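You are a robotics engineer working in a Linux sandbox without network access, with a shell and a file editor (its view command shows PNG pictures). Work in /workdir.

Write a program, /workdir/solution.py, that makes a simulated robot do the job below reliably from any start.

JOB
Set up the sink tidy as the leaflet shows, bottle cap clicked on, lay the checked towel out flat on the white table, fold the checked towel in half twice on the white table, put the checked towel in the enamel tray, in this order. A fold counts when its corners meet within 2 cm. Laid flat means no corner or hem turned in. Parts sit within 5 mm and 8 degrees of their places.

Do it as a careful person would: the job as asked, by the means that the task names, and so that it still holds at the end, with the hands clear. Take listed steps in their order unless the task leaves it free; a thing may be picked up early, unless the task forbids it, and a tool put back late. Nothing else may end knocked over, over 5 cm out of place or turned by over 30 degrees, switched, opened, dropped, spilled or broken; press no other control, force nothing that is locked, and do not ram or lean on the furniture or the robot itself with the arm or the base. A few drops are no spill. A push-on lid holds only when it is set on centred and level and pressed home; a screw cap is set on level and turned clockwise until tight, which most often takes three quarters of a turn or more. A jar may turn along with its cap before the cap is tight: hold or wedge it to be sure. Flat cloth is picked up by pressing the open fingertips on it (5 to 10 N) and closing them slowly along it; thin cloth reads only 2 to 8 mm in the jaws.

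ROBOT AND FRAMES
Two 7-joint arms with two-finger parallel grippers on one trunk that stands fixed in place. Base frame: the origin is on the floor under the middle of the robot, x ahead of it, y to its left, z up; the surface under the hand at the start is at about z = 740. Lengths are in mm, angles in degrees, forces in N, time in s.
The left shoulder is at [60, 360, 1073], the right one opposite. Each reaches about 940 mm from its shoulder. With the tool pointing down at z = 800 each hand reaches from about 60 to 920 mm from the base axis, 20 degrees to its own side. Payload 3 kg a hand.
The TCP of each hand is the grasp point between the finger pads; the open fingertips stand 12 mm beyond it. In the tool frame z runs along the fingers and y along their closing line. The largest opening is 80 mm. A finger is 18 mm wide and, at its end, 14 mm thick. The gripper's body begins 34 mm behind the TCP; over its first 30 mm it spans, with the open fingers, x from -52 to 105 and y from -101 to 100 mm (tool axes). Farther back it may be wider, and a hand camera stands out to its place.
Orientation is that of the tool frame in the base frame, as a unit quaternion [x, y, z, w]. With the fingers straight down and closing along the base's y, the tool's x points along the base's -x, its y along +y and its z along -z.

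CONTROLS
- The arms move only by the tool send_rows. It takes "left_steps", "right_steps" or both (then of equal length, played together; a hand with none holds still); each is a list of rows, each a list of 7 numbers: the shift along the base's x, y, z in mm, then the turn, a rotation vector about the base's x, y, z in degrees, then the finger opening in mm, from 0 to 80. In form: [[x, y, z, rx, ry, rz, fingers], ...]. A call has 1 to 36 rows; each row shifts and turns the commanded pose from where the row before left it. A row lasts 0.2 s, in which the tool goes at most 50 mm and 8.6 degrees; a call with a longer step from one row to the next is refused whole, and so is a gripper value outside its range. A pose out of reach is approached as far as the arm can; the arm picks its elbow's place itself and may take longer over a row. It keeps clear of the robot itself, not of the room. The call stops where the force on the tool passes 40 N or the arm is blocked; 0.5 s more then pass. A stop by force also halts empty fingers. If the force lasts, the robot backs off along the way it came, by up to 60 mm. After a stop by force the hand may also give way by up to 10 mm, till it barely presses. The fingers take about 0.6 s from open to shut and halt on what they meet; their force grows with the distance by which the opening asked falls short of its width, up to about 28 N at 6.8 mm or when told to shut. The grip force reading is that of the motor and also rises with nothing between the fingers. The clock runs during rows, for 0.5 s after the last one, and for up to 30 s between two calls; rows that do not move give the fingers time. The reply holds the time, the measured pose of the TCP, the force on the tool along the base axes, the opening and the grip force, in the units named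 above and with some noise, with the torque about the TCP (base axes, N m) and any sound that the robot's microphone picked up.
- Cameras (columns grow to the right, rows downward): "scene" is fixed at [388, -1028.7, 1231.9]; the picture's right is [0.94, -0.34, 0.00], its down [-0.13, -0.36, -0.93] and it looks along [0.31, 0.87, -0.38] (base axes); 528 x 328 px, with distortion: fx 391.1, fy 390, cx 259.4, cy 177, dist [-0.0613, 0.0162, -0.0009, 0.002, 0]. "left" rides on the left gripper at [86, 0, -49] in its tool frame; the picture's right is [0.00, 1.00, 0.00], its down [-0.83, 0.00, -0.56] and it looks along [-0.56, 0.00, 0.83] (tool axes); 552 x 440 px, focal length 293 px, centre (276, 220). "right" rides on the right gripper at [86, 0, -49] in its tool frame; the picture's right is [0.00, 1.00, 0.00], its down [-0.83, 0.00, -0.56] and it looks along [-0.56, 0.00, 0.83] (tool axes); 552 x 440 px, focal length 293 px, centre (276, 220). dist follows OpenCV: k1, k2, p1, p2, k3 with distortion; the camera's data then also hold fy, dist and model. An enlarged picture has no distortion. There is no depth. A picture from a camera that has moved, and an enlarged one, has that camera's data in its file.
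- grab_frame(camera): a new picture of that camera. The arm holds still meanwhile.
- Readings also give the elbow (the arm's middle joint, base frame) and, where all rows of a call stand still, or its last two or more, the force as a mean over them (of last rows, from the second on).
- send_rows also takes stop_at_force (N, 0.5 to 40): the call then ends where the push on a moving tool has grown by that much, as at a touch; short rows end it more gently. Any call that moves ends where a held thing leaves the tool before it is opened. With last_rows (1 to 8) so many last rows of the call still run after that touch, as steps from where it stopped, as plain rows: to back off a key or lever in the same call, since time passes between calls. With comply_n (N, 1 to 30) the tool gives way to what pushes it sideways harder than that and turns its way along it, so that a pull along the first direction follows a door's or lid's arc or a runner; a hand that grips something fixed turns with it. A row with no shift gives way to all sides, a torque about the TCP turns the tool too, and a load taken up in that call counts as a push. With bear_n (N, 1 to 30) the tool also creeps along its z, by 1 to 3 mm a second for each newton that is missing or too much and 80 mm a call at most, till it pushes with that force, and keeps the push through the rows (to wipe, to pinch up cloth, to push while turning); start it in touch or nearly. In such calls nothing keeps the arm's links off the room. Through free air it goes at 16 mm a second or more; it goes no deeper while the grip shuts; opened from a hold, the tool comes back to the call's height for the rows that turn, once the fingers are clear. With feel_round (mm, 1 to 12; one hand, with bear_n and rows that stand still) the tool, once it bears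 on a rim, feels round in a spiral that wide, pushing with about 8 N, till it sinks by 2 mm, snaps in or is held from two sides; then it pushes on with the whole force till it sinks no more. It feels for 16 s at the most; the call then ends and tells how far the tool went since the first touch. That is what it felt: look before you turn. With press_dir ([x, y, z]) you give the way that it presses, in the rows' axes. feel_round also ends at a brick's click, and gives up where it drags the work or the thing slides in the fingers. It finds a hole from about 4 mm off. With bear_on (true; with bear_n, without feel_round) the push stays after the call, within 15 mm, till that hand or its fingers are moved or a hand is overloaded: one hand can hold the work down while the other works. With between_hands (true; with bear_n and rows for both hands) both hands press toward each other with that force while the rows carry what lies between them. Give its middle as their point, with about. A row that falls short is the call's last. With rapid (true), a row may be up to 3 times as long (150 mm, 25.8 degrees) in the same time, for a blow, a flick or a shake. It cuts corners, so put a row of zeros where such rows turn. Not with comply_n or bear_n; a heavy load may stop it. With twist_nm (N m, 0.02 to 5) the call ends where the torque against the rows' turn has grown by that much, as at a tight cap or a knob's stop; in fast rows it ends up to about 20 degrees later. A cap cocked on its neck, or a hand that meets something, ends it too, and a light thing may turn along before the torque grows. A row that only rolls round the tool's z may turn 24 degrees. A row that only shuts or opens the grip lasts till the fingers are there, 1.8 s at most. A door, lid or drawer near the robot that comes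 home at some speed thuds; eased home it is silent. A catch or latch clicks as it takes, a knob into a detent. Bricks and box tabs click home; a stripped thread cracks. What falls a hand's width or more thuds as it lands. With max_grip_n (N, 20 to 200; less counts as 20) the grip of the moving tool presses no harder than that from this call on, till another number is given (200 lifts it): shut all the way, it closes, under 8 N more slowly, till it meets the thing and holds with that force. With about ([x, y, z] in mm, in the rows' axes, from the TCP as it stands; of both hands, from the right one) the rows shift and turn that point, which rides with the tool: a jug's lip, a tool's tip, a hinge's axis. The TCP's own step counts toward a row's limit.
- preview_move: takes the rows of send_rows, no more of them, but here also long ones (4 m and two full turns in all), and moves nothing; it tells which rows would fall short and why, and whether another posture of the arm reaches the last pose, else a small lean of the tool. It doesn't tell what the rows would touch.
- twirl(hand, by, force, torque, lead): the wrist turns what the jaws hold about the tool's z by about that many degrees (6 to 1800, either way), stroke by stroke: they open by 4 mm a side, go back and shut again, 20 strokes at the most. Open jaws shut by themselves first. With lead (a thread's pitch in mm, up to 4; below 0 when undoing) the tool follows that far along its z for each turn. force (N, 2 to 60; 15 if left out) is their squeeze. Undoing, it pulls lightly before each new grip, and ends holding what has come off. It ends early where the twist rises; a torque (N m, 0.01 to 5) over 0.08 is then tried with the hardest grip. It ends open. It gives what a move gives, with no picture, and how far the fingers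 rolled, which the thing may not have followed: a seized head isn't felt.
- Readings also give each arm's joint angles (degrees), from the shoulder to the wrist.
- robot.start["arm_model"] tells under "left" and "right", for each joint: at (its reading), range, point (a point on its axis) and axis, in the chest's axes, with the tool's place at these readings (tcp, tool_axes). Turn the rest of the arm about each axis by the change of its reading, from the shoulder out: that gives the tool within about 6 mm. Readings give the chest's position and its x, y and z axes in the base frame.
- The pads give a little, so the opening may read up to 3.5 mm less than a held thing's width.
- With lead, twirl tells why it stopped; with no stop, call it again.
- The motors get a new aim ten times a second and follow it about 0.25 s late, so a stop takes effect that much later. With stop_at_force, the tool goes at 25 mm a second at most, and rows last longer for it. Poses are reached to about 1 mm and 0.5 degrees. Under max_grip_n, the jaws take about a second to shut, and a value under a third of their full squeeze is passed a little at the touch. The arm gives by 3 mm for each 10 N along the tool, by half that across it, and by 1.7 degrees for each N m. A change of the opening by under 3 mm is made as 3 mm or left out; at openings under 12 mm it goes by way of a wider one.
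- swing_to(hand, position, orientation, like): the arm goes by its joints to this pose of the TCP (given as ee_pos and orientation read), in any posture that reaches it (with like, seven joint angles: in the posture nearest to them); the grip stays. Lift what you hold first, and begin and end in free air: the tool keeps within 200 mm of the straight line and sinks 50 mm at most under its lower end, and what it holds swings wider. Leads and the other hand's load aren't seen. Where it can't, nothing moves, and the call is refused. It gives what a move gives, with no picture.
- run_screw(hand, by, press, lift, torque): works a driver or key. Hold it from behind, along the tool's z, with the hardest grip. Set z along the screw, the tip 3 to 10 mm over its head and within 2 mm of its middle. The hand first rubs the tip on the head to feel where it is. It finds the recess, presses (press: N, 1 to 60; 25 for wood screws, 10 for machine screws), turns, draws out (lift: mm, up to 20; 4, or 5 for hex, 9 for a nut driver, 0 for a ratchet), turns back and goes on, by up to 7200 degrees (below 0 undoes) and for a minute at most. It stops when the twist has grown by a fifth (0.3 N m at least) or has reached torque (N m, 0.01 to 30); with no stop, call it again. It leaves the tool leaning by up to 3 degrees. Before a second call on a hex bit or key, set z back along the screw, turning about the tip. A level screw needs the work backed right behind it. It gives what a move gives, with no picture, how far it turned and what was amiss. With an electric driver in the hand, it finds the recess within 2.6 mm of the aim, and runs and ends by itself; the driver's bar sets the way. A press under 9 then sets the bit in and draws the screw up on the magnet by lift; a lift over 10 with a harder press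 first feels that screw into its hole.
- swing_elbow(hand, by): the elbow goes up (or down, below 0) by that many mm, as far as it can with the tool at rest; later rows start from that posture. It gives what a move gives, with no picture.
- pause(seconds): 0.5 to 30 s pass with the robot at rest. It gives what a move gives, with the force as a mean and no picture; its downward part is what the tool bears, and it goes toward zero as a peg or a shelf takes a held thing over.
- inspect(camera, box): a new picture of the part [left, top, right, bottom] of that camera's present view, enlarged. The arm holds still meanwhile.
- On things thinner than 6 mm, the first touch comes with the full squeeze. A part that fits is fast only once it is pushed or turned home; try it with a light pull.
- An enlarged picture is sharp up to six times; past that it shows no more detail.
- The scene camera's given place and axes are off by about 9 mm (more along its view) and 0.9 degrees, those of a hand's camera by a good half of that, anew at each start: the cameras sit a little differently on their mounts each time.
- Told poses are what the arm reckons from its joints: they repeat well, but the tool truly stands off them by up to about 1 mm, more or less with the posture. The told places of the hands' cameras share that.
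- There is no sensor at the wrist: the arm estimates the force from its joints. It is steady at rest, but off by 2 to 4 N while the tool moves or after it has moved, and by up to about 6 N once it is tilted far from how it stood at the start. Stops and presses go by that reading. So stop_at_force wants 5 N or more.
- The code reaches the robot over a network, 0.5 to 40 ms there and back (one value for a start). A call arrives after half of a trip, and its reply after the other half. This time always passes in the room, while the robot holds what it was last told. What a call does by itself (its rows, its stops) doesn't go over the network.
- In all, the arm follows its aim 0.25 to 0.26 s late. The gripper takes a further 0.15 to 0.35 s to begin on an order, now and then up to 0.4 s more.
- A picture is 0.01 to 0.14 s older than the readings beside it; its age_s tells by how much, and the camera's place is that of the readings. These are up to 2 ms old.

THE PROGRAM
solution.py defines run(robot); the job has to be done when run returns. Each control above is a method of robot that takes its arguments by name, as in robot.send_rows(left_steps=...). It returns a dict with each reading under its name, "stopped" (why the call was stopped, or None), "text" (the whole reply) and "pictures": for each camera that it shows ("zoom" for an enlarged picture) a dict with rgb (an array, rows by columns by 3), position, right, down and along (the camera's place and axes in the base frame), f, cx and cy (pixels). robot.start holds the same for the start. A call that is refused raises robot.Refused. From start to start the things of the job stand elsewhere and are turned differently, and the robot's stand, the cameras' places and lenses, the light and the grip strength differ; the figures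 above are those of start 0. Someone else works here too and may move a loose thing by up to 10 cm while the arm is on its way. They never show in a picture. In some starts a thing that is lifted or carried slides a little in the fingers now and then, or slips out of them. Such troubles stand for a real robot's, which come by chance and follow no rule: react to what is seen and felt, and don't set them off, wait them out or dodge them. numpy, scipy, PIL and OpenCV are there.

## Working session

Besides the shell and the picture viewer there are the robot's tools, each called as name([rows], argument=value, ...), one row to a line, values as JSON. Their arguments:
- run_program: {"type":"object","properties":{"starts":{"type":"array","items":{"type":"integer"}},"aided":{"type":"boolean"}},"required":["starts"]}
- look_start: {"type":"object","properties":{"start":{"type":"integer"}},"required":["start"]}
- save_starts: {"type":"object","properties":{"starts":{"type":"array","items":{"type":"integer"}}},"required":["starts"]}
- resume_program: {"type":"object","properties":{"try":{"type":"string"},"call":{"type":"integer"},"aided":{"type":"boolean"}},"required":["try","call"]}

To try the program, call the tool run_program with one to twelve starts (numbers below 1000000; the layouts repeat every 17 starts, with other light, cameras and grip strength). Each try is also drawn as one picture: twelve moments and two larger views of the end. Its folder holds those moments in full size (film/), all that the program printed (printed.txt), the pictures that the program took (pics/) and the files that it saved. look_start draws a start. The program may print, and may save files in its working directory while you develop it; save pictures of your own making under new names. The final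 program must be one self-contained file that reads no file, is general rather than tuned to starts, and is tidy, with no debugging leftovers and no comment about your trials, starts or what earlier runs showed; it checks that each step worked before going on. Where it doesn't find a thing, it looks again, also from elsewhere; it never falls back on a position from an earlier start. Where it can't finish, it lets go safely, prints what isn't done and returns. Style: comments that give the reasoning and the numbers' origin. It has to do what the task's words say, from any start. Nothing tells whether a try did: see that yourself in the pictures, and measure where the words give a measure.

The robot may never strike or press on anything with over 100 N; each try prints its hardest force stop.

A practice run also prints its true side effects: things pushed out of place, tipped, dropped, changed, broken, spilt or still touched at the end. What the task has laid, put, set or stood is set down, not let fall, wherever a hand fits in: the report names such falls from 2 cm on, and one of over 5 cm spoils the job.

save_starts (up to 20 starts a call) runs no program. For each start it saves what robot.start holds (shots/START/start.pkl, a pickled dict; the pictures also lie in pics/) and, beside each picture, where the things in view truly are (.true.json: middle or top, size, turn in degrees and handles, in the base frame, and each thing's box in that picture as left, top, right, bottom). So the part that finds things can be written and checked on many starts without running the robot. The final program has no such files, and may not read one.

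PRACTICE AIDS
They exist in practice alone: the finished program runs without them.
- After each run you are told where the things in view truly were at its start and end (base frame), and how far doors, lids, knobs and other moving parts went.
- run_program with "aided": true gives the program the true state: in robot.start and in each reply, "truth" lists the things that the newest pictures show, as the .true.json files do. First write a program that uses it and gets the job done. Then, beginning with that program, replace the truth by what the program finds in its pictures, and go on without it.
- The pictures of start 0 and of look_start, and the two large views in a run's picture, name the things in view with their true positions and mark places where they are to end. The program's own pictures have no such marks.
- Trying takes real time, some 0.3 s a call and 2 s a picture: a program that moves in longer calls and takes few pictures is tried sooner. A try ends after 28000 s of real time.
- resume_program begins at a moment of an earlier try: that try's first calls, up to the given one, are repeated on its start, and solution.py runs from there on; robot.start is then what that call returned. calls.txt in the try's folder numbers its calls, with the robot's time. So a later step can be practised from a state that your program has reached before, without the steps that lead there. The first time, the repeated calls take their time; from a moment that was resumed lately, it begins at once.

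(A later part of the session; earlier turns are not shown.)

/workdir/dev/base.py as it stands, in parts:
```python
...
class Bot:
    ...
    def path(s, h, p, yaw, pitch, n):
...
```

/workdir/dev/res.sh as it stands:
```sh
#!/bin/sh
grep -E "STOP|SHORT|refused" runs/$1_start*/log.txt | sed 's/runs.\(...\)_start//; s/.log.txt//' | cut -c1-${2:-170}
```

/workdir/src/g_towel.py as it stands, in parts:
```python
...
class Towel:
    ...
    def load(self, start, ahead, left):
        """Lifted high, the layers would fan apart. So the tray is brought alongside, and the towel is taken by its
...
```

```bash
cd /workdir; cat dev/m1.py dev/n1.py dev/n2.py dev/o1.py | cut -c1-260; for d in runs/03[3-9]* runs/04[0-3]*; do echo "== $d"; cut -c1-330 $d/printed.txt | head -12; done | head -170
```

```text
def fold1(rig, c, t, front, hem, y, V):
    t = t[:, :2]; f, n = (t[1] + t[2]) / 2, (t[0] + t[3]) / 2; u = unit(f - n); w = np.array([-u[1], u[0]])
    f, n = f + V['f1'][0] * w - 8 * u, n + V['f1'][1] * w + 13 * u
    a, half, m = bearing(f - n), np.linalg.norm(f - n) / 2, (f + n) / 2
    G = pair(m, 752, half, a, 0); del G['step']
    z = take(rig, G, V['w1'], 9, 'middle1', 1, m); top = np.array([front - 30, y])
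    rig.move(pair(m, 830, half, a, 18), pair(m, 1020, half, a, 24), *[pair(m + s * s * (top - m), 1020, half, a + s * (90 - a), 30) for s in np.linspace(0, 1, 13)[1:]])
    for h in HANDS: rig.unwind(h)
    t = corners(rig, 'hang1'); print('hang1', t[:, 2] - t[:, 2].min(), end=' ')
    at = lambda x, z, step: pair(np.array([x, y]), z, half, 90, step)
    rig.move(at(front - 30, 945, 16), at(front + 90, 900, 16), at(hem + 200, 790, 16), at(hem + 243, 764, 9))
    rig.jaws(HANDS, [24]); up(rig, HANDS, (18, 0, 4))
def fold2(rig, t, y, V):
    t = t[:, :2]; r, l = (t[0] + t[3]) / 2, (t[1] + t[2]) / 2; v = unit(l - r); u = np.array([v[1], -v[0]]); p = (l + r) / 2
    n, f = p + V['inset'] * u + V['f2'][1] * v, p + 240 * u + V['f2'][0] * v
    a, half, m = bearing(f - n), np.linalg.norm(f - n) / 2, (f + n) / 2
    duo = lambda xy, z, turn, step, pitch=0: pair(xy, z, half, turn, step, 0, pitch)
    G = duo(m, 752, a, 0, V['pitch']); del G['step']
    z = take(rig, G, V['w2'], 15, 'middle2', 2, m); snap(rig, 'right', 'pinch2'); print('w', rig.width('left'), rig.width('right'), end=' ')
    at = lambda s, z, step: duo(np.array([m[0], y + s]), z, 0, step, V['pitch'])
    rig.move(duo(m, 830, a, 15, V['pitch']), duo(m, 950, a, 20, V['pitch']), at(-280, 950, 22))
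    t = corners(rig, 'hang2'); print('hang2', np.array(rel(t, 0))[:, 0], t[:, 2] - t[:, 2].min(), end=' ')
    rig.move(at(-130, 800, 14), at(-30, 770, 12))
    rig.jaws(HANDS, [28]); up(rig, HANDS, (0, 32, 4))
def load(rig, c, t, V):
    u, w = c.ahead, c.left; p = c.middle + 88 * w; tray = W['tray']; inner, wide, drift, force = V['regrip']
    offs = {'left': 0} if V['hands'] == 1 else {'left': 108, 'right': -108}; hands = list(offs)
    G = {h: pose(q + (c.edge(q, w) - inner + wide / 2) * w, 752, c.turn - 180 * (o > 0), 0, 2.5 if o > 0 else -2.5) for h, o in offs.items() for q in [p + o * u]}
    edge = np.mean([c.edge(p + o * u, w) for o in offs.values()]); length = edge + c.edge(c.middle - 88 * w, -w) + 176
    approach(rig, G, wide); bear(rig, G, force, 4)
    n = int(wide // 6); steps = [[*map(float, drift * wide / 2 / n * w), 0, 0, 0, 0, wide * (1 - k / n)] for k in range(1, n + 1)] + [[0.0] * 7] * 3
    rig.call('send_rows', **{h + '_steps': steps for h in hands}, max_grip_n=200)
    for h in hands: rig.aim[h][:2] += drift * wide / 2 * w; rig.grip[h] = 0
    t = corners(rig, 'regrip', hands[-1]); print('regrip', V['hands'], V['regrip'], [rig.width(h) for h in hands], spread4(t), end=' ')
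    way = heading(tray[3] + 180); start = np.mean([rig.aim[h][:2] for h in hands], 0); end = tray[:2] + (88 - inner) * way; b = tray[3] + 90
    at = lambda xy, z, step: {**{h: leaned(h, pose(xy + o * heading(b), z, b - 180 * (o > 0))) for h, o in offs.items()}, 'step': step}
    rig.move(at(start + 15 * way, V['high'], 12), at(end - 40 * way, V['high'], 14), at(end + 6 * way, 785, 9))
    t = corners(rig, 'carried', hands[-1]); print('carried', spread4(t), end=' ')
    rig.jaws(hands, [30]); up(rig, hands, (*(30 * way), 4))
def towel(rig):
    front = TRUTH['white table']['top'][0] - 365
    left = max([rect(W['tidy'], (156, 110), W['tidy'][3])[:, 1].max()] + [W[k][1] + 30 for k in SEAT])
    yc = max(left + 365, 100); home = W['tray'].copy()
    rig.go('left', pose((480, 420), 1080, 0))
    views = orbit(rig, 'right', W['tidy'][:3] + [0, 0, 32], 240, 3, '', spread=110); fit('tidy', W['tidy'], views, others('tidy'), (0, 1, 3), (16, 9, 4, 2.5, 2, 2), MOUNT['right'])
    right = rect(home, (235, 320), home[3])[:, 1].min(); need = yc + 290 - right
    if need > 0: slide(rig, home + [0, need, 0, 0, 0, 0])
    c, t = lay_flat(rig, front, left, yc)
    hem = max(front + 45, 400); y1 = max(left + 230, 90)
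    fold1(rig, c, t, front, hem, y1, V); rig.shift(HANDS, (-100, 0, 100))
    t = corners(rig, 'fold1'); print('\nFOLD1', V['f1'], V['w1'], (t[3] - t[0])[:2].astype(int), (t[2] - t[1])[:2].astype(int), state())
    y = max(left + 310, 80)
    fold2(rig, t, y, V)
    c, t = overview(rig, np.array([hem + 128, y - 88]), 'fold2', 6, 380); print('FOLD2', V['inset'], V['w2'], V['pitch'], spread4(t), rel(t, 0), state(c))
    if spread4(t) > 70: return
    slide(rig, np.r_[c.middle + (c.edge(c.middle + 88 * c.left, c.left) + 88 + 45 + 116) * c.left, TABLE, c.turn - 90, 0, 0])
    load(rig, c, t, V); h = 'left'; t = W['tray']
    rig.move({'right': PARK['right'], h: viewpoint(h, t[:3], 340, 0, (20, 12, 4), {})}); c = Cloth(see(rig, h, 'loaded'), 8); b = t[3] + 90; t = tw(rig, 'loaded'); print('LOADED', spread4(t), rel(t, b), state(c))
ORDER = [1, 4, 7, 12, 13, 15, 0, 9, 6, 3, 10, 8]
V = dict(f2=(0, 0), w1=50)
def run(robot):
    try:
        rig, s = begin(robot); k = ORDER.index(s)
        V['f1'] = ((-3.3, 3.3), (-5.5, 5.5))[k % 2]; V['w2'] = (60, 80)[k // 2 % 2]; V['inset'], V['pitch'] = ((20, 0), (20, -6), (45, -8))[k // 4]
        V['hands'] = (1, 2)[k % 3 == 0]; V['regrip'] = ((55, 76, -1, 9), (55, 76, 0, 10))[(k + k // 2) % 2]; V['high'] = 815 if V['hands'] == 2 else 835
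        towel(rig)
    except GiveUp as e: print('GAVE UP', e)
def shut(rig, hands, wide, way, step=6, lead=1):
    n = int(np.ceil(wide / step))
    steps = [[*map(float, wide / 2 / n * way * (k <= n)), 0, 0, 0, 0, float(np.clip(wide * (1 - (k - lead) / n), 0, wide))] for k in range(1, n + lead + 4)]
    rig.call('send_rows', **{h + '_steps': steps for h in hands}, max_grip_n=200)
    for h in hands: rig.aim[h][:2] += wide / 2 * way; rig.grip[h] = 0
def T(rig): truth(rig); return tw(rig).astype(int).tolist()
def carry(rig, t, V):
    t = t[:, :2].astype(float); d = V['d']; wide = V['wide']
    r, l = (t[3], t[1]) if V['end'] < 0 else (t[2], t[0]); v = unit(l - r); u = np.array([v[1], -v[0]]) * -V['end']
    if V['end'] > 0: v = unit(t[0] - t[1]); u = np.array([-v[1], v[0]]); l = t[3]
    span = 222; half = span / 2; a = bearing(u); L = (l - r) @ v
    m = r + (10 + half) * u
    duo = lambda s, z, step, roll=0: pair(m + s * v, z, half, a, step, roll * -V['end'])
    G = duo(d - wide / 2, 752, 0, V['roll']); del G['step']
    approach(rig, G, wide, 880); bear(rig, G, V['force'], 2); snap(rig, 'right', 'open')
    shut(rig, HANDS, wide, v); snap(rig, 'right', 'shut'); snap(rig, 'left', 'shutfar'); print('w', rig.width('left'), rig.width('right'), T(rig))
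    e = L - d + V['more']
    R = (e - d) / 2; low = 5 + V['gap']
    rig.move(*[duo(d + R - R * np.cos(k), 752 + low * k / np.pi + V['arc'] * R * np.sin(k), 20, V['lean'] * k / np.pi) for k in np.linspace(0, np.pi, 25)[1:]])
    snap(rig, 'right', 'placed'); print('w', rig.width('left'), rig.width('right'), T(rig))
    rig.jaws(HANDS, [V['open']] * 3); snap(rig, 'right', 'opened'); print(T(rig))
    rig.shift(HANDS, (*(V['sweep'] * v), 3), 10); snap(rig, 'right', 'swept')
    rig.shift(HANDS, (0, 0, 150)); snap(rig, 'right', 'done'); t = np.array(T(rig)); print('FOLD2', spread4(t), t.tolist(), state())
V = dict(end=-1, d=61, wide=46, roll=0, force=12, more=5, lean=0, gap=6, open=60, sweep=125, arc=0.92)
def run(robot):
    rig = Rig(robot); truth(rig); t = tw(rig)
    carry(rig, t, V)
def shut(rig, hands, wide, way, step=6, lead=1):
    n = int(np.ceil(wide / step))
    steps = [[*map(float, wide / 2 / n * way * (k <= n)), 0, 0, 0, 0, float(np.clip(wide * (1 - (k - lead) / n), 0, wide))] for k in range(1, n + lead + 4)]
    rig.call('send_rows', **{h + '_steps': steps for h in hands}, max_grip_n=200)
    for h in hands: rig.aim[h][:2] += wide / 2 * way; rig.grip[h] = 0
def T(rig): truth(rig); return tw(rig).astype(int)
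def run(robot):
    rig = Rig(robot); t = T(rig); h = 'right'
    for k, (end, d, out, roll, force) in enumerate([(-1, 40, -6, 3, 15), (-1, 40, -6, 5, 10), (-1, 45, 15, 0, 10), (-1, 55, 15, 0, 10), (1, 25, -2, 1.5, 10)]):
        top, low = (3, 0) if end < 0 else (2, 1); v = np.array([0., -end]); wide = d - out
        p = np.array([max(t[top, 0], t[low, 0]) + 10., t[top, 1]]) + (d + out) / 2 * v
        G = {h: pose(p, 752, 0, 0, -end * roll)}
        if k == 0: approach(rig, G, wide, 880)
        rig.grip[h] = wide; bear(rig, G, force, 2); snap(rig, h, f'{k}open')
        shut(rig, [h], wide, v); snap(rig, h, f'{k}shut'); a = T(rig); w = rig.width(h)
        rig.shift([h], (0, 12 * -end, 40), 12); snap(rig, h, f'{k}up'); b = T(rig)
        print(k, 'before', t[[top, low]].tolist(), 'shut', w, a[[top, low]].tolist(), 'up', rig.width(h), b[[top, low]].tolist(), 'other', (a - t)[[5 - top, 1 - low], 1])
        rig.shift([h], (0, 12 * end, -30), 12); rig.jaws([h], [70] * 3); rig.shift([h], (0, 0, 50)); snap(rig, h, f'{k}free'); t = T(rig)
def shut(rig, hands, wide, way, step=6, lead=1):
    n = int(np.ceil(wide / step))
    steps = [[*map(float, wide / 2 / n * way * (k <= n)), 0, 0, 0, 0, float(np.clip(wide * (1 - (k - lead) / n), 0, wide))] for k in range(1, n + lead + 4)]
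    rig.call('send_rows', **{h + '_steps': steps for h in hands}, max_grip_n=200)
    for h in hands: rig.aim[h][:2] += wide / 2 * way; rig.grip[h] = 0
def unshut(rig, hands, wide, way, step=8, lead=1):
    n = int(np.ceil(wide / step))
    steps = [[*map(float, wide / 2 / n * way * (lead < k <= n + lead)), 0, 0, 0, 0, float(min(wide, 4 + wide * k / n))] for k in range(1, n + lead + 3)]
    rig.call('send_rows', **{h + '_steps': steps for h in hands})
    for h in hands: rig.aim[h][:2] += wide / 2 * way; rig.grip[h] = wide
def T(rig, tag, cam='right'): snap(rig, cam, tag); truth(rig); t = tw(rig, tag); print(tag, t.round().astype(int).tolist(), rig.width('left'), rig.width('right')); return t
def fold2(rig, t, y0, V):
    t = t[:, :2].astype(float); d, wide = V['d'], V['wide']
    v = unit(t[2] + t[3] - t[0] - t[1]); u = np.array([v[1], -v[0]]); a = bearing(u); half = V['span'] / 2
    r = max(t[0] @ u, t[1] @ u) * u + max(t[0] @ v, t[1] @ v) * v
    m = r + (V['inset'] + half) * u
    G = pair(m + (d - wide / 2) * v, 752, half, a, 0, 0, V['pitch']); del G['step']
    approach(rig, G, wide, 880); z = bear(rig, G, V['force'], 2); snap(rig, 'right', 'open')
    shut(rig, HANDS, wide, v); T(rig, 'shut')
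    x = m[0]; duo = lambda y, z, step, turn=0: pair(np.array([x, y]), z, half, turn, step, 0, V['pitch'])
    L = 513 - d + 20; y1 = y0 + 20
    rig.move(duo(m[1] + d + 10, 800, 15, a), duo(y1 + 60, 1000, 25), duo(y1, 752 + L + 15, 25)); t = T(rig, 'hang')
    if abs(t[0, 0] - t[1, 0]) > 50: return
    rig.move(duo(y1 + 40, 752 + L - 10, 12), duo(y1 + 100, 752 + L - 60, 16), duo(y1 + 260, 752 + L - 240, 20)); t = T(rig, 'half'); snap(rig, 'left', 'halffar')
    low = t[2:, :2]; end = low[:, 1].mean() + d - V['more']; x = low[:, 0].max() + V['inset'] + half; fold = low[:, 1].mean() + 256
    R = fold - end
    rig.move(*[duo(fold - R * np.sin(k), 768 + 0.92 * R * np.cos(k), 18) for k in np.linspace(0.15, np.pi / 2 - 0.1, 10)]); T(rig, 'over'); snap(rig, 'left', 'overfar')
    rig.move(duo(end, 752 + V['gap'], 8)); T(rig, 'placed')
    unshut(rig, HANDS, V['open'], np.array([0., -1])); T(rig, 'opened')
    rig.shift(HANDS, (0, 0, 150)); t = T(rig, 'done'); print('FOLD2', spread4(t), state())
V = dict(d=80, wide=66, force=13, inset=13, span=150, pitch=-13, more=0, gap=16, open=80)
def run(robot):
    rig = Rig(robot); truth(rig); t = tw(rig)
    fold2(rig, t, -60, V)
== runs/033_start12
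[[425.0, -87.0, 743.0], [422.0, -81.0, 741.0], [421.0, 436.0, 741.0], [417.0, 429.0, 743.0]]
0 14 0 F 15.7 14.5 w 3.9 top 41.0 -39.0 bottom 41.0 -39.0 back [ 37. -17.  37. -16.]
    stretched 518 518
0 28 0 F 28.6 24.4 w 3.3 top 44.0 -36.0 bottom 35.0 -26.0 back [ 37. -36.  29. -25.]
    stretched 517 518
0 6 0 F 6.5 6.0 w 3.2 top 38.0 -38.0 bottom 32.0 -27.0 back [ 38. -32.  32. -21.]
    stretched 516 518
0 14 20 F 14.4 1.3 w 14.2 top 34.0 -32.0 bottom 30.0 -25.0 back [ 34. -32.  30. -25.]
    stretched 514 517
0 14 1 F 15.2 14.4 w 4.1 top 43.0 -35.0 bottom 43.0 -28.0 back [ 36. -35.  36. -28.]
    stretched 516 517
-15 14 0 F 14.1 13.1 w 3.0 top 46.0 -36.0 bottom 38.0 -28.0 back [ 40. -36.  32. -28.]
== runs/034_start0
flat 0.98 z749 a178 [507, 348, 505, 347] [ 19. -16.]; flat 0.98 z756 a176 [504, 294, 480, 347] [  3. -16.]; GAVE UP not flat
== runs/034_start1
near 75 flat 0.94 z772 a167 [509, 311, 505, 349] [ 26. -14.]; miss corner; miss corner; miss corner; GAVE UP miss corner
== runs/034_start10
near 60 flat 1.0 z755 a178 [512, 348, 505, 347] [16. -8.]; miss corner; miss corner; miss corner; GAVE UP miss corner
== runs/034_start12
flat 1.0 z749 a177 [511, 351, 509, 347] [31. -3.]; hang1 [1. 2. 0. 1.] 
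FOLD1 (-5.5, 5.5) 50 [-4 10] [1 5] 0.51 z757
w 3.0 3.9 hang2 [ 16  -6 -14   2] [ 0. 19. 26. 19.] FOLD2 20 80 0 56 [[14, -18], [-6, 4], [-10, 33], [2, -20]] 0.26 z773 a43
regrip 2 (55, 76, -1, 9) [4.2, 7.8] 60 carried 54 LOADED 54 [[14, -25], [-9, 15], [-14, 21], [9, -12]] 0.28 z771 a48
== runs/034_start13
GAVE UP stretch
== runs/034_start15
near 20 miss corner; GAVE UP stretch
== runs/034_start3
near 100 flat 1.0 z752 a176 [512, 343, 502, 347] [ 22. -14.]; miss corner; miss corner; miss corner; GAVE UP miss corner
== runs/034_start4
GAVE UP stretch
== runs/034_start6
flat 0.91 z769 a161 [438, 352, 475, 339] [ 22. -15.]; flat 0.89 z770 a160 [450, 347, 432, 343] [ 23. -22.]; GAVE UP not flat
== runs/034_start7
GAVE UP stretch
== runs/034_start8
near 25 flat 1.0 z748 a187 [511, 351, 508, 348] [23.  4.]; hang1 [15. 31.  0. 13.] 
FOLD1 (-5.5, 5.5) 50 [-5 -9] [-32 -11] 0.53 z756
w 3.4 3.4 hang2 [  2  12 -15   2] [36.  0. 37. 28.] FOLD2 45 80 -8 73 [[-8, 0], [36, -16], [-22, 28], [-7, -12]] 0.28 z768 a49
== runs/034_start9
miss corner; GAVE UP stretch
== runs/035_start12
w 2.1 1.6 [[412, -87, 741], [416, 256, 741], [415, 239, 744], [436, -67, 752]]
w 2.1 1.6 [[536, 30, 741], [414, 254, 741], [415, 237, 743], [419, 231, 763]]
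[[539, 25, 741], [413, 254, 741], [415, 237, 743], [413, 256, 751]]
FOLD2 263 [[539, 25, 741], [413, 254, 741], [415, 237, 743], [413, 256, 751]] 0.28 z784
== runs/036_start12
0 before [[430, -99, 741], [403, -89, 741]] shut 2.4 [[433, -59, 743], [411, -75, 743]] up 2.4 [[431, -47, 777], [402, -83, 741]] other [-1  0]
1 before [[429, -78, 743], [401, -83, 741]] shut 2.4 [[429, -38, 743], [406, -50, 741]] up 2.4 [[428, -25, 780], [400, -49, 741]] other [0 0]
2 before [[418, -64, 741], [398, -49, 741]] shut 2.3 [[419, -40, 741], [404, -18, 741]] up 1.9 [[412, -41, 770], [402, -8, 774]] other [1 0]
3 before [[405, -42, 743], [388, -27, 741]] shut 0.0 [[406, -20, 743], [387, -25, 741]] up 0.0 [[405, -37, 741], [384, -29, 741]] other [0 0]
4 before [[425, 267, 743], [425, 282, 741]] shut 2.2 [[434, 245, 742], [423, 272, 741]] up 2.2 [[434, 230, 776], [428, 280, 741]] other [-1 -1]
== runs/037_start12
w 1.6 3.3 [[409, -50, 745], [415, 263, 741], [416, 248, 743], [430, -56, 741]]
w 1.6 3.2 [[394, 199, 756], [416, 273, 741], [418, 258, 748], [416, 192, 748]]
[[401, 185, 757], [417, 273, 741], [419, 258, 747], [424, 177, 749]]
FOLD2 48 [[396, 250, 765], [417, 273, 741], [419, 259, 743], [418, 237, 772]] 0.24 z776
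== runs/038_start12
w 1.5 0.0 [[408, -77, 741], [421, 262, 741], [422, 245, 744], [433, -77, 742]]
w 1.5 0.0 [[413, -90, 741], [421, 262, 741], [422, 245, 744], [444, -99, 741]]
[[413, -90, 741], [421, 262, 741], [422, 245, 744], [444, -100, 741]]
FOLD2 363 [[413, -90, 741], [421, 262, 741], [422, 245, 744], [444, -100, 741]] 0.5 z764
== runs/039_start12
w 2.1 5.0 [[415, -55, 745], [415, 261, 741], [417, 246, 743], [431, -56, 741]]
w 2.1 4.8 [[401, 191, 754], [415, 260, 741], [418, 245, 744], [418, 189, 750]]
[[400, 188, 765], [415, 260, 741], [418, 246, 743], [424, 181, 748]]
FOLD2 45 [[391, 236, 768], [401, 251, 741], [410, 239, 743], [417, 220, 769]] 0.24 z774
== runs/040_start7
shut [[426, -49, 741], [423, -47, 740], [419, 426, 741], [416, 419, 742]] 6.2 4.6
hang [[427, -53, 1175], [589, -63, 1093], [519, -114, 741], [417, -28, 750]] 5.7 2.7
half [[427, 206, 922], [588, 171, 844], [548, -116, 750], [436, -53, 741]] 5.7 2.7
over [[554, -30, 744], [637, -29, 741], [536, -110, 744], [427, 1, 741]] 5.7 2.7
placed [[553, -20, 744], [633, -18, 741], [524, -95, 757], [429, 0, 741]] 5.7 3.0
opened [[553, -24, 744], [631, -19, 741], [518, -93, 752], [431, 5, 741]] 63.7 63.7
done [[553, -24, 744], [632, -19, 741], [519, -93, 752], [431, 5, 741]] 63.7 63.7
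FOLD2 202 0.3 z786
== runs/041_start7
shut [[424, -26, 742], [423, -37, 741], [420, 424, 741], [418, 418, 742]] 7.3 3.8
hang [[421, -55, 1187], [426, -48, 1153], [428, -53, 741], [420, -48, 748]] 3.5 3.8
== runs/042_start7
shut [[426, -27, 741], [424, -36, 741], [420, 424, 741], [418, 417, 742]] 7.0 5.1
hang [[423, -55, 1204], [425, -52, 1175], [419, -53, 751], [395, -53, 770]] 3.5 4.6
half [[423, 206, 953], [427, 216, 918], [433, -30, 741], [410, 2, 742]] 3.5 4.6
over [[432, 53, 772], [437, 57, 744], [433, -30, 741], [410, 2, 742]] 3.5 4.6
placed [[432, 51, 755], [449, 47, 743], [433, -30, 741], [410, 2, 742]] 3.5 4.6
opened [[436, 32, 744], [451, 46, 743], [433, -30, 741], [410, 2, 742]] 79.7 79.9
done [[439, 13, 745], [452, 45, 743], [433, -30, 741], [410, 2, 742]] 79.7 79.9
FOLD2 77 0.27 z768
== runs/043_start7
shut [[3, -5, 3], [0, 0, 1], [8, 482, 1], [7, 470, 3]] [421. -88.] 8.4 79.9
placed [[3, -5, 3], [0, 0, 1], [50, 124, 7], [37, 136, 6]] [421. -88.] 7.8 79.9
carried [[3, -5, 3], [0, 0, 1], [42, 125, 8], [24, 129, 7]] [421. -88.] 50.5 79.9
tube [[3, -5, 3], [0, 0, 1], [35, 120, 6], [18, 120, 7]] [420. -88.] 7.0 7.8
hang [[-3, -8, 32], [0, 0, 33], [12, -39, 11], [27, -14, 1]] [422. -51.] 6.2 3.0
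laid [[0, -14, 3], [0, 0, 1], [11, -78, 2], [40, -28, 1]] [417. -11.] 6.2 3.0
fold2 [[0, -13, 2], [0, 0, 1], [12, -77, 3], [40, -26, 1]] [417. -12.] 30.2 30.0
FOLD2 78 0.27 z770
```

```bash
cd /workdir; cat > dev/crop.py <<'EOF'
import sys,glob,pickle,cv2,numpy as np,os
cols=int(sys.argv[1]); x0,y0,x1,y1=map(int,sys.argv[2].split(',')); sc=float(sys.argv[3]); ims=[]
for g in sys.argv[4:]:
  for f in sorted(glob.glob(g)):
    im=pickle.load(open(f,'rb'))['pic']['rgb'][y0:y1,x0:x1,::-1]
    c=cv2.resize(np.ascontiguousarray(im),None,fx=sc,fy=sc,interpolation=cv2.INTER_CUBIC)
    cv2.putText(c,f.split('/')[1][9:]+' '+os.path.basename(f)[4:-4],(5,14),0,0.5,(0,255,255),1); ims.append(c)
while len(ims)%cols: ims.append(ims[0]*0)
cv2.imwrite('tmp/a.png',np.vstack([np.hstack(ims[i:i+cols]) for i in range(0,len(ims),cols)]))
EOF
python3 dev/crop.py 4 96,160,456,440 1.1 'runs/045_start[012]/*shut.pkl' 'runs/044*/*shut.pkl' 'runs/045_start[012]/*placed.pkl' 'runs/044*/*placed.pkl' 'runs/045_start[012]/*fold2.pkl' 'runs/045_start15/*fold2.pkl'
```

```text
(no output)
```

View /workdir/tmp/a.png

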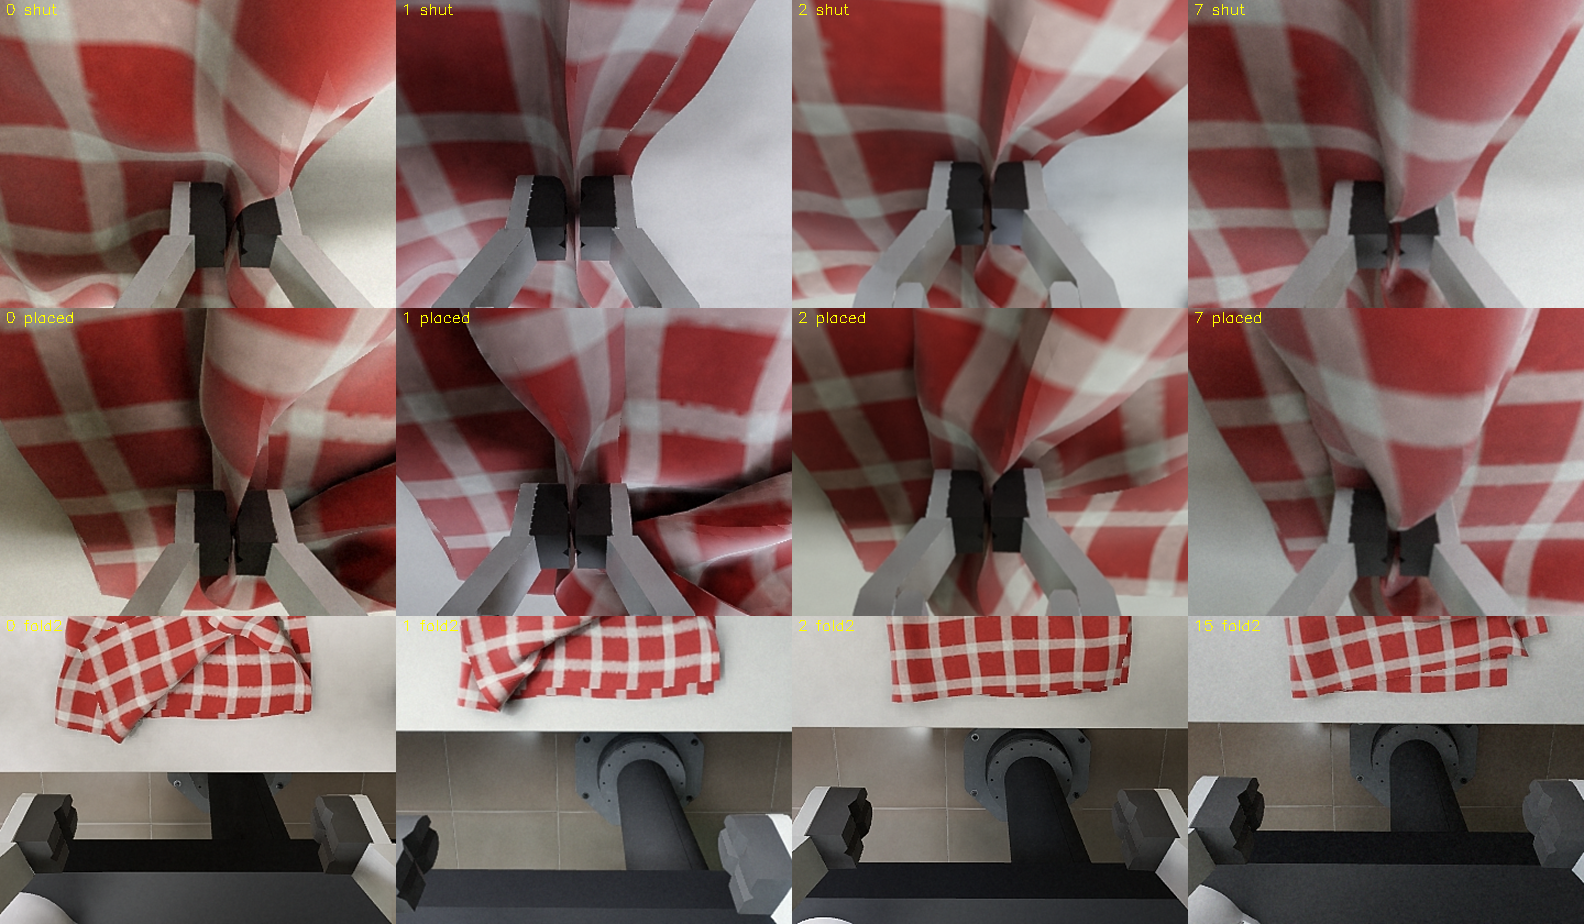

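```bash
cd /workdir; python3 dev/crop.py 5 60,0,500,300 0.75 'runs/045_start13/0[0-9][0-9]_[dsh][rpmu][areno]*.pkl' 'runs/045_start16/0[0-9][0-9]_[dsh][rpmu][areno]*.pkl' 'runs/045_start8/*drawn.pkl' 'runs/045_start8/*spread.pkl'; for s in 8 13 16; do echo == $s; grep -vE "SHORT|cloth" runs/045_start$s/log.txt | sed '/fold1/q' | cut -c1-150 | sed 's/spread [0-9]* w.*//' | uniq; done; grep -h "held\|stretch" runs/045_start*/log.txt | grep -v STOP | tr -d '\n' | cut -c1-2000
```

```text
== 8
mount [-1.91 -0.54 10.03  0.18  0.04 -0.11]
{'wide': 56, 'more': -4, 'aside': 0, 'low': 760, 'gap': 30, 'tube': (40, 60), 'high': 812}
line 310 front 410.0
   rim 2.9
   tray [657.0, 749.0, 740.0, -101.0, 0.0, 0.0] [657.0, 749.0, 740.0, -101.0, 0.0, 0.0]
  [44] towel pleated [[465, 13, 741], [785, -46, 741], [815, 166, 743], [493, 235, 741]] 779.0 0.39 sides [325, 214, 329, 224] 
  [71] towel nearer [[456, 16, 741], [777, -44, 741], [800, 179, 741], [487, 251, 741]] 781.0 0.41 sides [327, 224, 321, 237] 
   bear 4 [5.4] [751.6]
  [98] towel drawn [[456, 16, 741], [777, -44, 741], [783, 297, 742], [473, 256, 741]] 781.0 0.53 sides [327, 341, 313, 241] 
   bear 4 [6.9, 7.7] [752.2, 750.9]
   held [2.0, 2.1]
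   stretch 246 [0.8, 0.9, 1.5, 1.3, 2.4, 5.8]
  [138] towel spread [[472, 45, 741], [815, 62, 741], [801, 561, 752], [467, 558, 741]] 757.0 0.98 sides [343, 499, 334, 513] 
   bear 3 [5.4, 4.0] [753.1, 751.8]
  [160] towel hung [[413, 93, 618], [627, 53, 741], [756, 419, 748], [466, 561, 741]] 776.0 0.72 sides [250, 388, 323, 487] 
  [162] towel hung [[413, 93, 618], [627, 53, 741], [756, 419, 748], [466, 561, 741]] 776.0 0.72 sides [250, 388, 323, 487] 
   bear 2 [5.7, 6.2] [753.0, 754.5]
  [192] towel smooth [[442, -7, 741], [792, 49, 741], [790, 432, 747], [451, 509, 741]] 771.0 0.87 sides [354, 383, 348, 516] 
  [194] towel smooth [[442, -7, 741], [792, 49, 741], [790, 432, 747], [451, 509, 741]] 771.0 0.87 sides [354, 383, 348, 516] 
  [197] towel smooth [[442, -7, 741], [792, 49, 741], [790, 432, 747], [451, 509, 741]] 771.0 0.87 sides [354, 383, 348, 516] 
   flat? [371.0, 388.0, 337.0, 376.0] 49 131639
   bear 4 [4.0, 5.7] [752.1, 750.1]
  [220] towel hung [[389, -1, 704], [712, 3, 741], [723, 497, 745], [383, 511, 720]] 751.0 0.91 sides [325, 494, 341, 512] 
   bear 3 [4.5, 4.3] [751.7, 754.5]
  [248] towel smooth [[437, -10, 741], [789, -3, 741], [787, 504, 746], [435, 503, 741]] 747.0 1.0 sides [352, 507, 352, 513] 
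   flat? [349.0, 508.0, 350.0, 509.0] 95 178089
   bear 3 [8.7, 8.7] [750.4, 750.4]
   held [2.5, 2.5]
  [285] towel fold1 [[452, 42, 742], [448, 45, 741], [454, 564, 741], [450, 557, 743]] 756.0 0.52 sides [5, 519, 8, 515] 
== 13
mount [-2.37 -0.19  4.74 -0.17 -0.51  0.35]
{'wide': 50, 'more': -4, 'aside': 0, 'low': 760, 'gap': 30, 'tube': (40, 60), 'high': 812}
line 290 front 260.0
   rim 2.9
   tray [566.0, 748.0, 740.0, -69.0, 0.0, 0.0] [564.0, 750.0, 740.0, -69.0, 0.0, 0.0]
  [45] towel pleated [[353, 10, 741], [668, -71, 741], [711, 141, 742], [395, 227, 741]] 780.0 0.39 sides [325, 216, 327, 221] 
   bear 3 [6.2] [752.1]
  [69] towel drawn [[353, 10, 741], [668, -71, 741], [696, 260, 741], [386, 223, 741]] 779.0 0.48 sides [325, 332, 312, 216] 
   bear 4 [7.3, 8.0] [752.2, 750.8]
   held [0.0, 2.6]
   bear 4 [6.0, 8.3] [752.2, 750.1]
   held [0.0, 2.3]
   bear 3 [6.4, 6.8] [752.3, 751.2]
   held [2.1, 2.6]
   stretch 234 [2.0, 1.4, 3.8, 8.9]
  [150] towel spread [[337, 33, 742], [653, 46, 751], [603, 538, 741], [338, 542, 741]] 773.0 0.87 sides [316, 495, 265, 509] 
   bear 3 [4.5, 4.2] [754.5, 750.3]
  [173] towel hung [[244, 33, 688], [540, 43, 758], [550, 542, 741], [255, 541, 691]] 758.0 0.89 sides [304, 499, 299, 508] 
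   bear 1 [4.6, 4.2] [753.2, 754.5]
  [201] towel smooth [[280, 34, 742], [612, 40, 749], [636, 549, 741], [284, 548, 741]] 755.0 1.0 sides [332, 510, 352, 514] 
   flat? [336.0, 507.0, 348.0, 491.0] 93 178767
   bear 4 [5.0, 5.8] [754.5, 750.7]
  [223] towel hung [[241, 36, 689], [535, 43, 749], [555, 551, 741], [250, 544, 693]] 755.0 0.9 sides [300, 508, 309, 508] 
   bear 3 [5.3, 8.4] [752.1, 754.5]
  [253] towel smooth [[297, 28, 742], [630, 44, 747], [642, 552, 741], [291, 540, 741]] 755.0 0.99 sides [333, 508, 351, 512] 
   flat? [337.0, 504.0, 347.0, 508.0] 97 178459
   bear 3 [8.0, 7.5] [750.6, 751.4]
   held [2.1, 3.1]
   stretch 243.5425916731638 [-0.2, 1.8, 2.3, 5.0]
  [296] towel spread [[323, 8, 742], [636, 40, 741], [629, 537, 741], [305, 524, 741]] 759.0 0.91 sides [315, 497, 324, 516] 
   bear 2 [5.9, 4.6] [753.1, 752.5]
  [317] towel hung [[239, 8, 705], [545, 35, 752], [545, 539, 741], [253, 521, 688]] 757.0 0.9 sides [311, 504, 297, 513] 
   bear 4 [4.8, 4.1] [749.9, 754.5]
  [347] towel smooth [[283, 26, 742], [618, 37, 750], [638, 543, 741], [287, 540, 741]] 756.0 1.0 sides [335, 506, 351, 514] 
   flat? [341.0, 505.0, 346.0, 511.0] 97 179644
   bear 4 [10.0, 9.1] [750.2, 749.6]
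   held [2.3, 2.3]
  [385] towel fold1 [[382, 23, 741], [394, 54, 748], [382, 540, 741], [378, 534, 742]] 758.0 0.51 sides [34, 486, 7, 511] 
== 16
mount [ 1.88  1.41 -3.09  0.27 -0.23  0.19]
{'wide': 56, 'more': -4, 'aside': 0, 'low': 760, 'gap': 30, 'tube': (40, 60), 'high': 800}
line 290 front 310.0
   rim 2.9
   tray [511.0, 727.0, 740.0, -101.0, 0.0, 0.0] [510.0, 729.0, 740.0, -101.0, 0.0, 0.0]
  [44] towel pleated [[394, -72, 741], [709, 12, 741], [646, 216, 741], [323, 137, 741]] 778.0 0.44 sides [326, 214, 333, 221] 
   bear 0 [9.3] [754.5]
  [66] towel drawn [[395, -71, 741], [709, 12, 741], [609, 328, 741], [332, 133, 741]] 778.0 0.57 sides [325, 331, 339, 214] 
  [67] towel drawn [[395, -71, 741], [709, 12, 741], [609, 328, 741], [332, 133, 741]] 778.0 0.57 sides [325, 331, 339, 214] 
   bear 4 [6.3, 7.4] [754.5, 750.6]
   held [1.4, 1.9]
   stretch 222 [3.8, 7.8]
  [109] towel spread [[368, 44, 741], [710, 53, 741], [634, 521, 758], [371, 555, 741]] 778.0 0.87 sides [342, 474, 266, 511] 
   bear 2 [6.8, 4.9] [753.8, 752.5]
  [131] towel hung [[295, 42, 688], [600, 49, 741], [535, 530, 759], [298, 557, 695]] 770.0 0.81 sides [310, 486, 247, 515] 
   bear 2 [5.2, 4.0] [754.5, 752.9]
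  [161] towel smooth [[335, 46, 741], [688, 41, 741], [683, 540, 747], [376, 561, 741]] 766.0 0.93 sides [353, 499, 308, 517] 
   flat? [349.0, 499.0, 310.0, 493.0] 80 166303
   bear 4 [7.5, 5.7] [754.5, 750.1]
  [186] towel hung [[295, 48, 688], [601, 31, 741], [612, 538, 743], [292, 561, 736]] 766.0 0.89 sides [311, 507, 321, 515] 
   bear 3 [5.3, 5.1] [752.9, 751.9]
  [217] towel smooth [[336, 33, 741], [689, 27, 741], [689, 539, 750], [362, 550, 741]] 767.0 0.96 sides [353, 512, 327, 518] 
   flat? [348.0, 514.0, 326.0, 512.0] 90 172419
   bear 5 [7.9, 8.0] [749.8, 748.9]
   held [1.7, 2.2]
   stretch 247.70696281524613 [-0.8, -0.7, 1.0, 2.7]
  [262] towel spread [[366, 14, 741], [711, 35, 741], [700, 538, 746], [355, 531, 741]] 754.0 0.99 sides [346, 503, 345, 517] 
   bear 3 [4.6, 4.7] [751.4, 751.0]
  [284] towel hung [[291, 12, 701], [612, 30, 741], [598, 537, 744], [291, 527, 688]] 748.0 0.91 sides [324, 507, 312, 515] 
   bear 3 [5.5, 3.9] [751.6, 752.1]
  [315] towel smooth [[335, 26, 741], [690, 26, 741], [693, 543, 744], [342, 540, 741]] 745.0 1.0 sides [355, 517, 351, 514] 
   flat? [351.0, 515.0, 347.0, 508.0] 96 180013
   bear 4 [8.4, 9.7] [751.5, 749.2]
   held [2.4, 2.6]
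  [354] towel fold1 [[383, 18, 744], [379, 23, 741], [381, 542, 741], [377, 536, 742]] 756.0 0.52 sides [7, 519, 7, 518] 
   held [0.0, 2.7]   held [2.3, 2.7]   stretch 240 [0.7, -0.4, 0.5, 1.4, 4.8]   held [2.7, 2.7]   held [2.1, 2.5]   stretch 246 [0.6, 0.5, 1.2, 0.6, 1.2, 3.6]   SHORT [[440.0, 710.0, 1020.0, -45.0, 0.0, 0.0], [496.0, 282.0, 1120.0, 180.0, 30.0, 0.0]] ['right hand 13 (row 13: the arm is stretched; short by 12.0 mm and 5.0 degrees)']   SHORT [[496.0, 282.0, 1120.0, 180.0, 30.0, 0.0]] ['right hand 2 (row 2: the arm is stretched; short by 8.0 mm and 3.0 degrees)']   SHORT [[496.0, 282.0, 1120.0, 180.0, 30.0, 0.0]] ['right hand 2 (row 2: the arm is stretched; short by 8.0 mm and 3.0 degrees)']   SHORT [[440.0, 710.0, 1020.0, -45.0, 0.0, 0.0], [507.0, 262.0, 1150.0, 180.0, 30.0, 0.0]] ['right hand 2 (row 2: the arm is stretched; short by 8.0 mm and 3.0 degrees)']   SHORT [[507.0, 262.0, 1150.0, 180.0, 30.0, 0.0]] ['right hand 2 (row 2: the arm is stretched; short by 8.0 mm and 3.0 degrees)']   SHORT [[507.0, 262.0, 1150.0, 180.0, 30.0, 0.0]] ['right hand 3 (row 3: the arm is stretched; short by 16.0 mm and 6.0 degrees)']   held [2.3, 2.3]   held [1.9, 2.2]   stretch 240 [-0.2, 0.2, -0.2, -0.2, 2.8]   SHORT [[440.0, 640.0, 1020.0, -45.0, 0.0, 0.0], [600.0, 220.0, 1132.0, 180.0, 22.0, 0.0]] ['right hand 12 (row 12: the arm is stretched; short by 8.0 mm and 3.0 degrees)']   SHORT [[600.0, 220.0, 1132.0, 180.0, 22.0, 0.0]] ['right hand 2 (row 2: the arm is stretched; short by 11.0 mm and 5.0 degrees)']   SHORT [[600.0, 220.0, 1132.0, 180.0, 22.0, 0.0]] ['right hand 2 (row 2: the arm is stretched; short by 10.0 mm and 4.0 degrees)']   SHORT [[440.0, 640.0, 1020.0, -45.0, 0.0, 0.0], [628.0, 180.0, 1162.0, 180.0, 22.0, 0.0]] ['right hand 2 (row 2: the arm is stretched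; short by 11.0 mm and 5.0 degrees)']   SHORT [[628.0, 180.0, 1162.0, 180.0, 22.0, 0.0]] ['right hand 2 (row 2: the arm is stretched; short by 11.0 mm and 5.0 degrees)']   SHORT [[628.0, 180.0, 1162.0, 180.0, 22.0, 0.0]] ['right hand 2 (row 2: the arm is stretched; short by 7.0 mm and 3.0 degrees)']   SHORT [[440.0,
```

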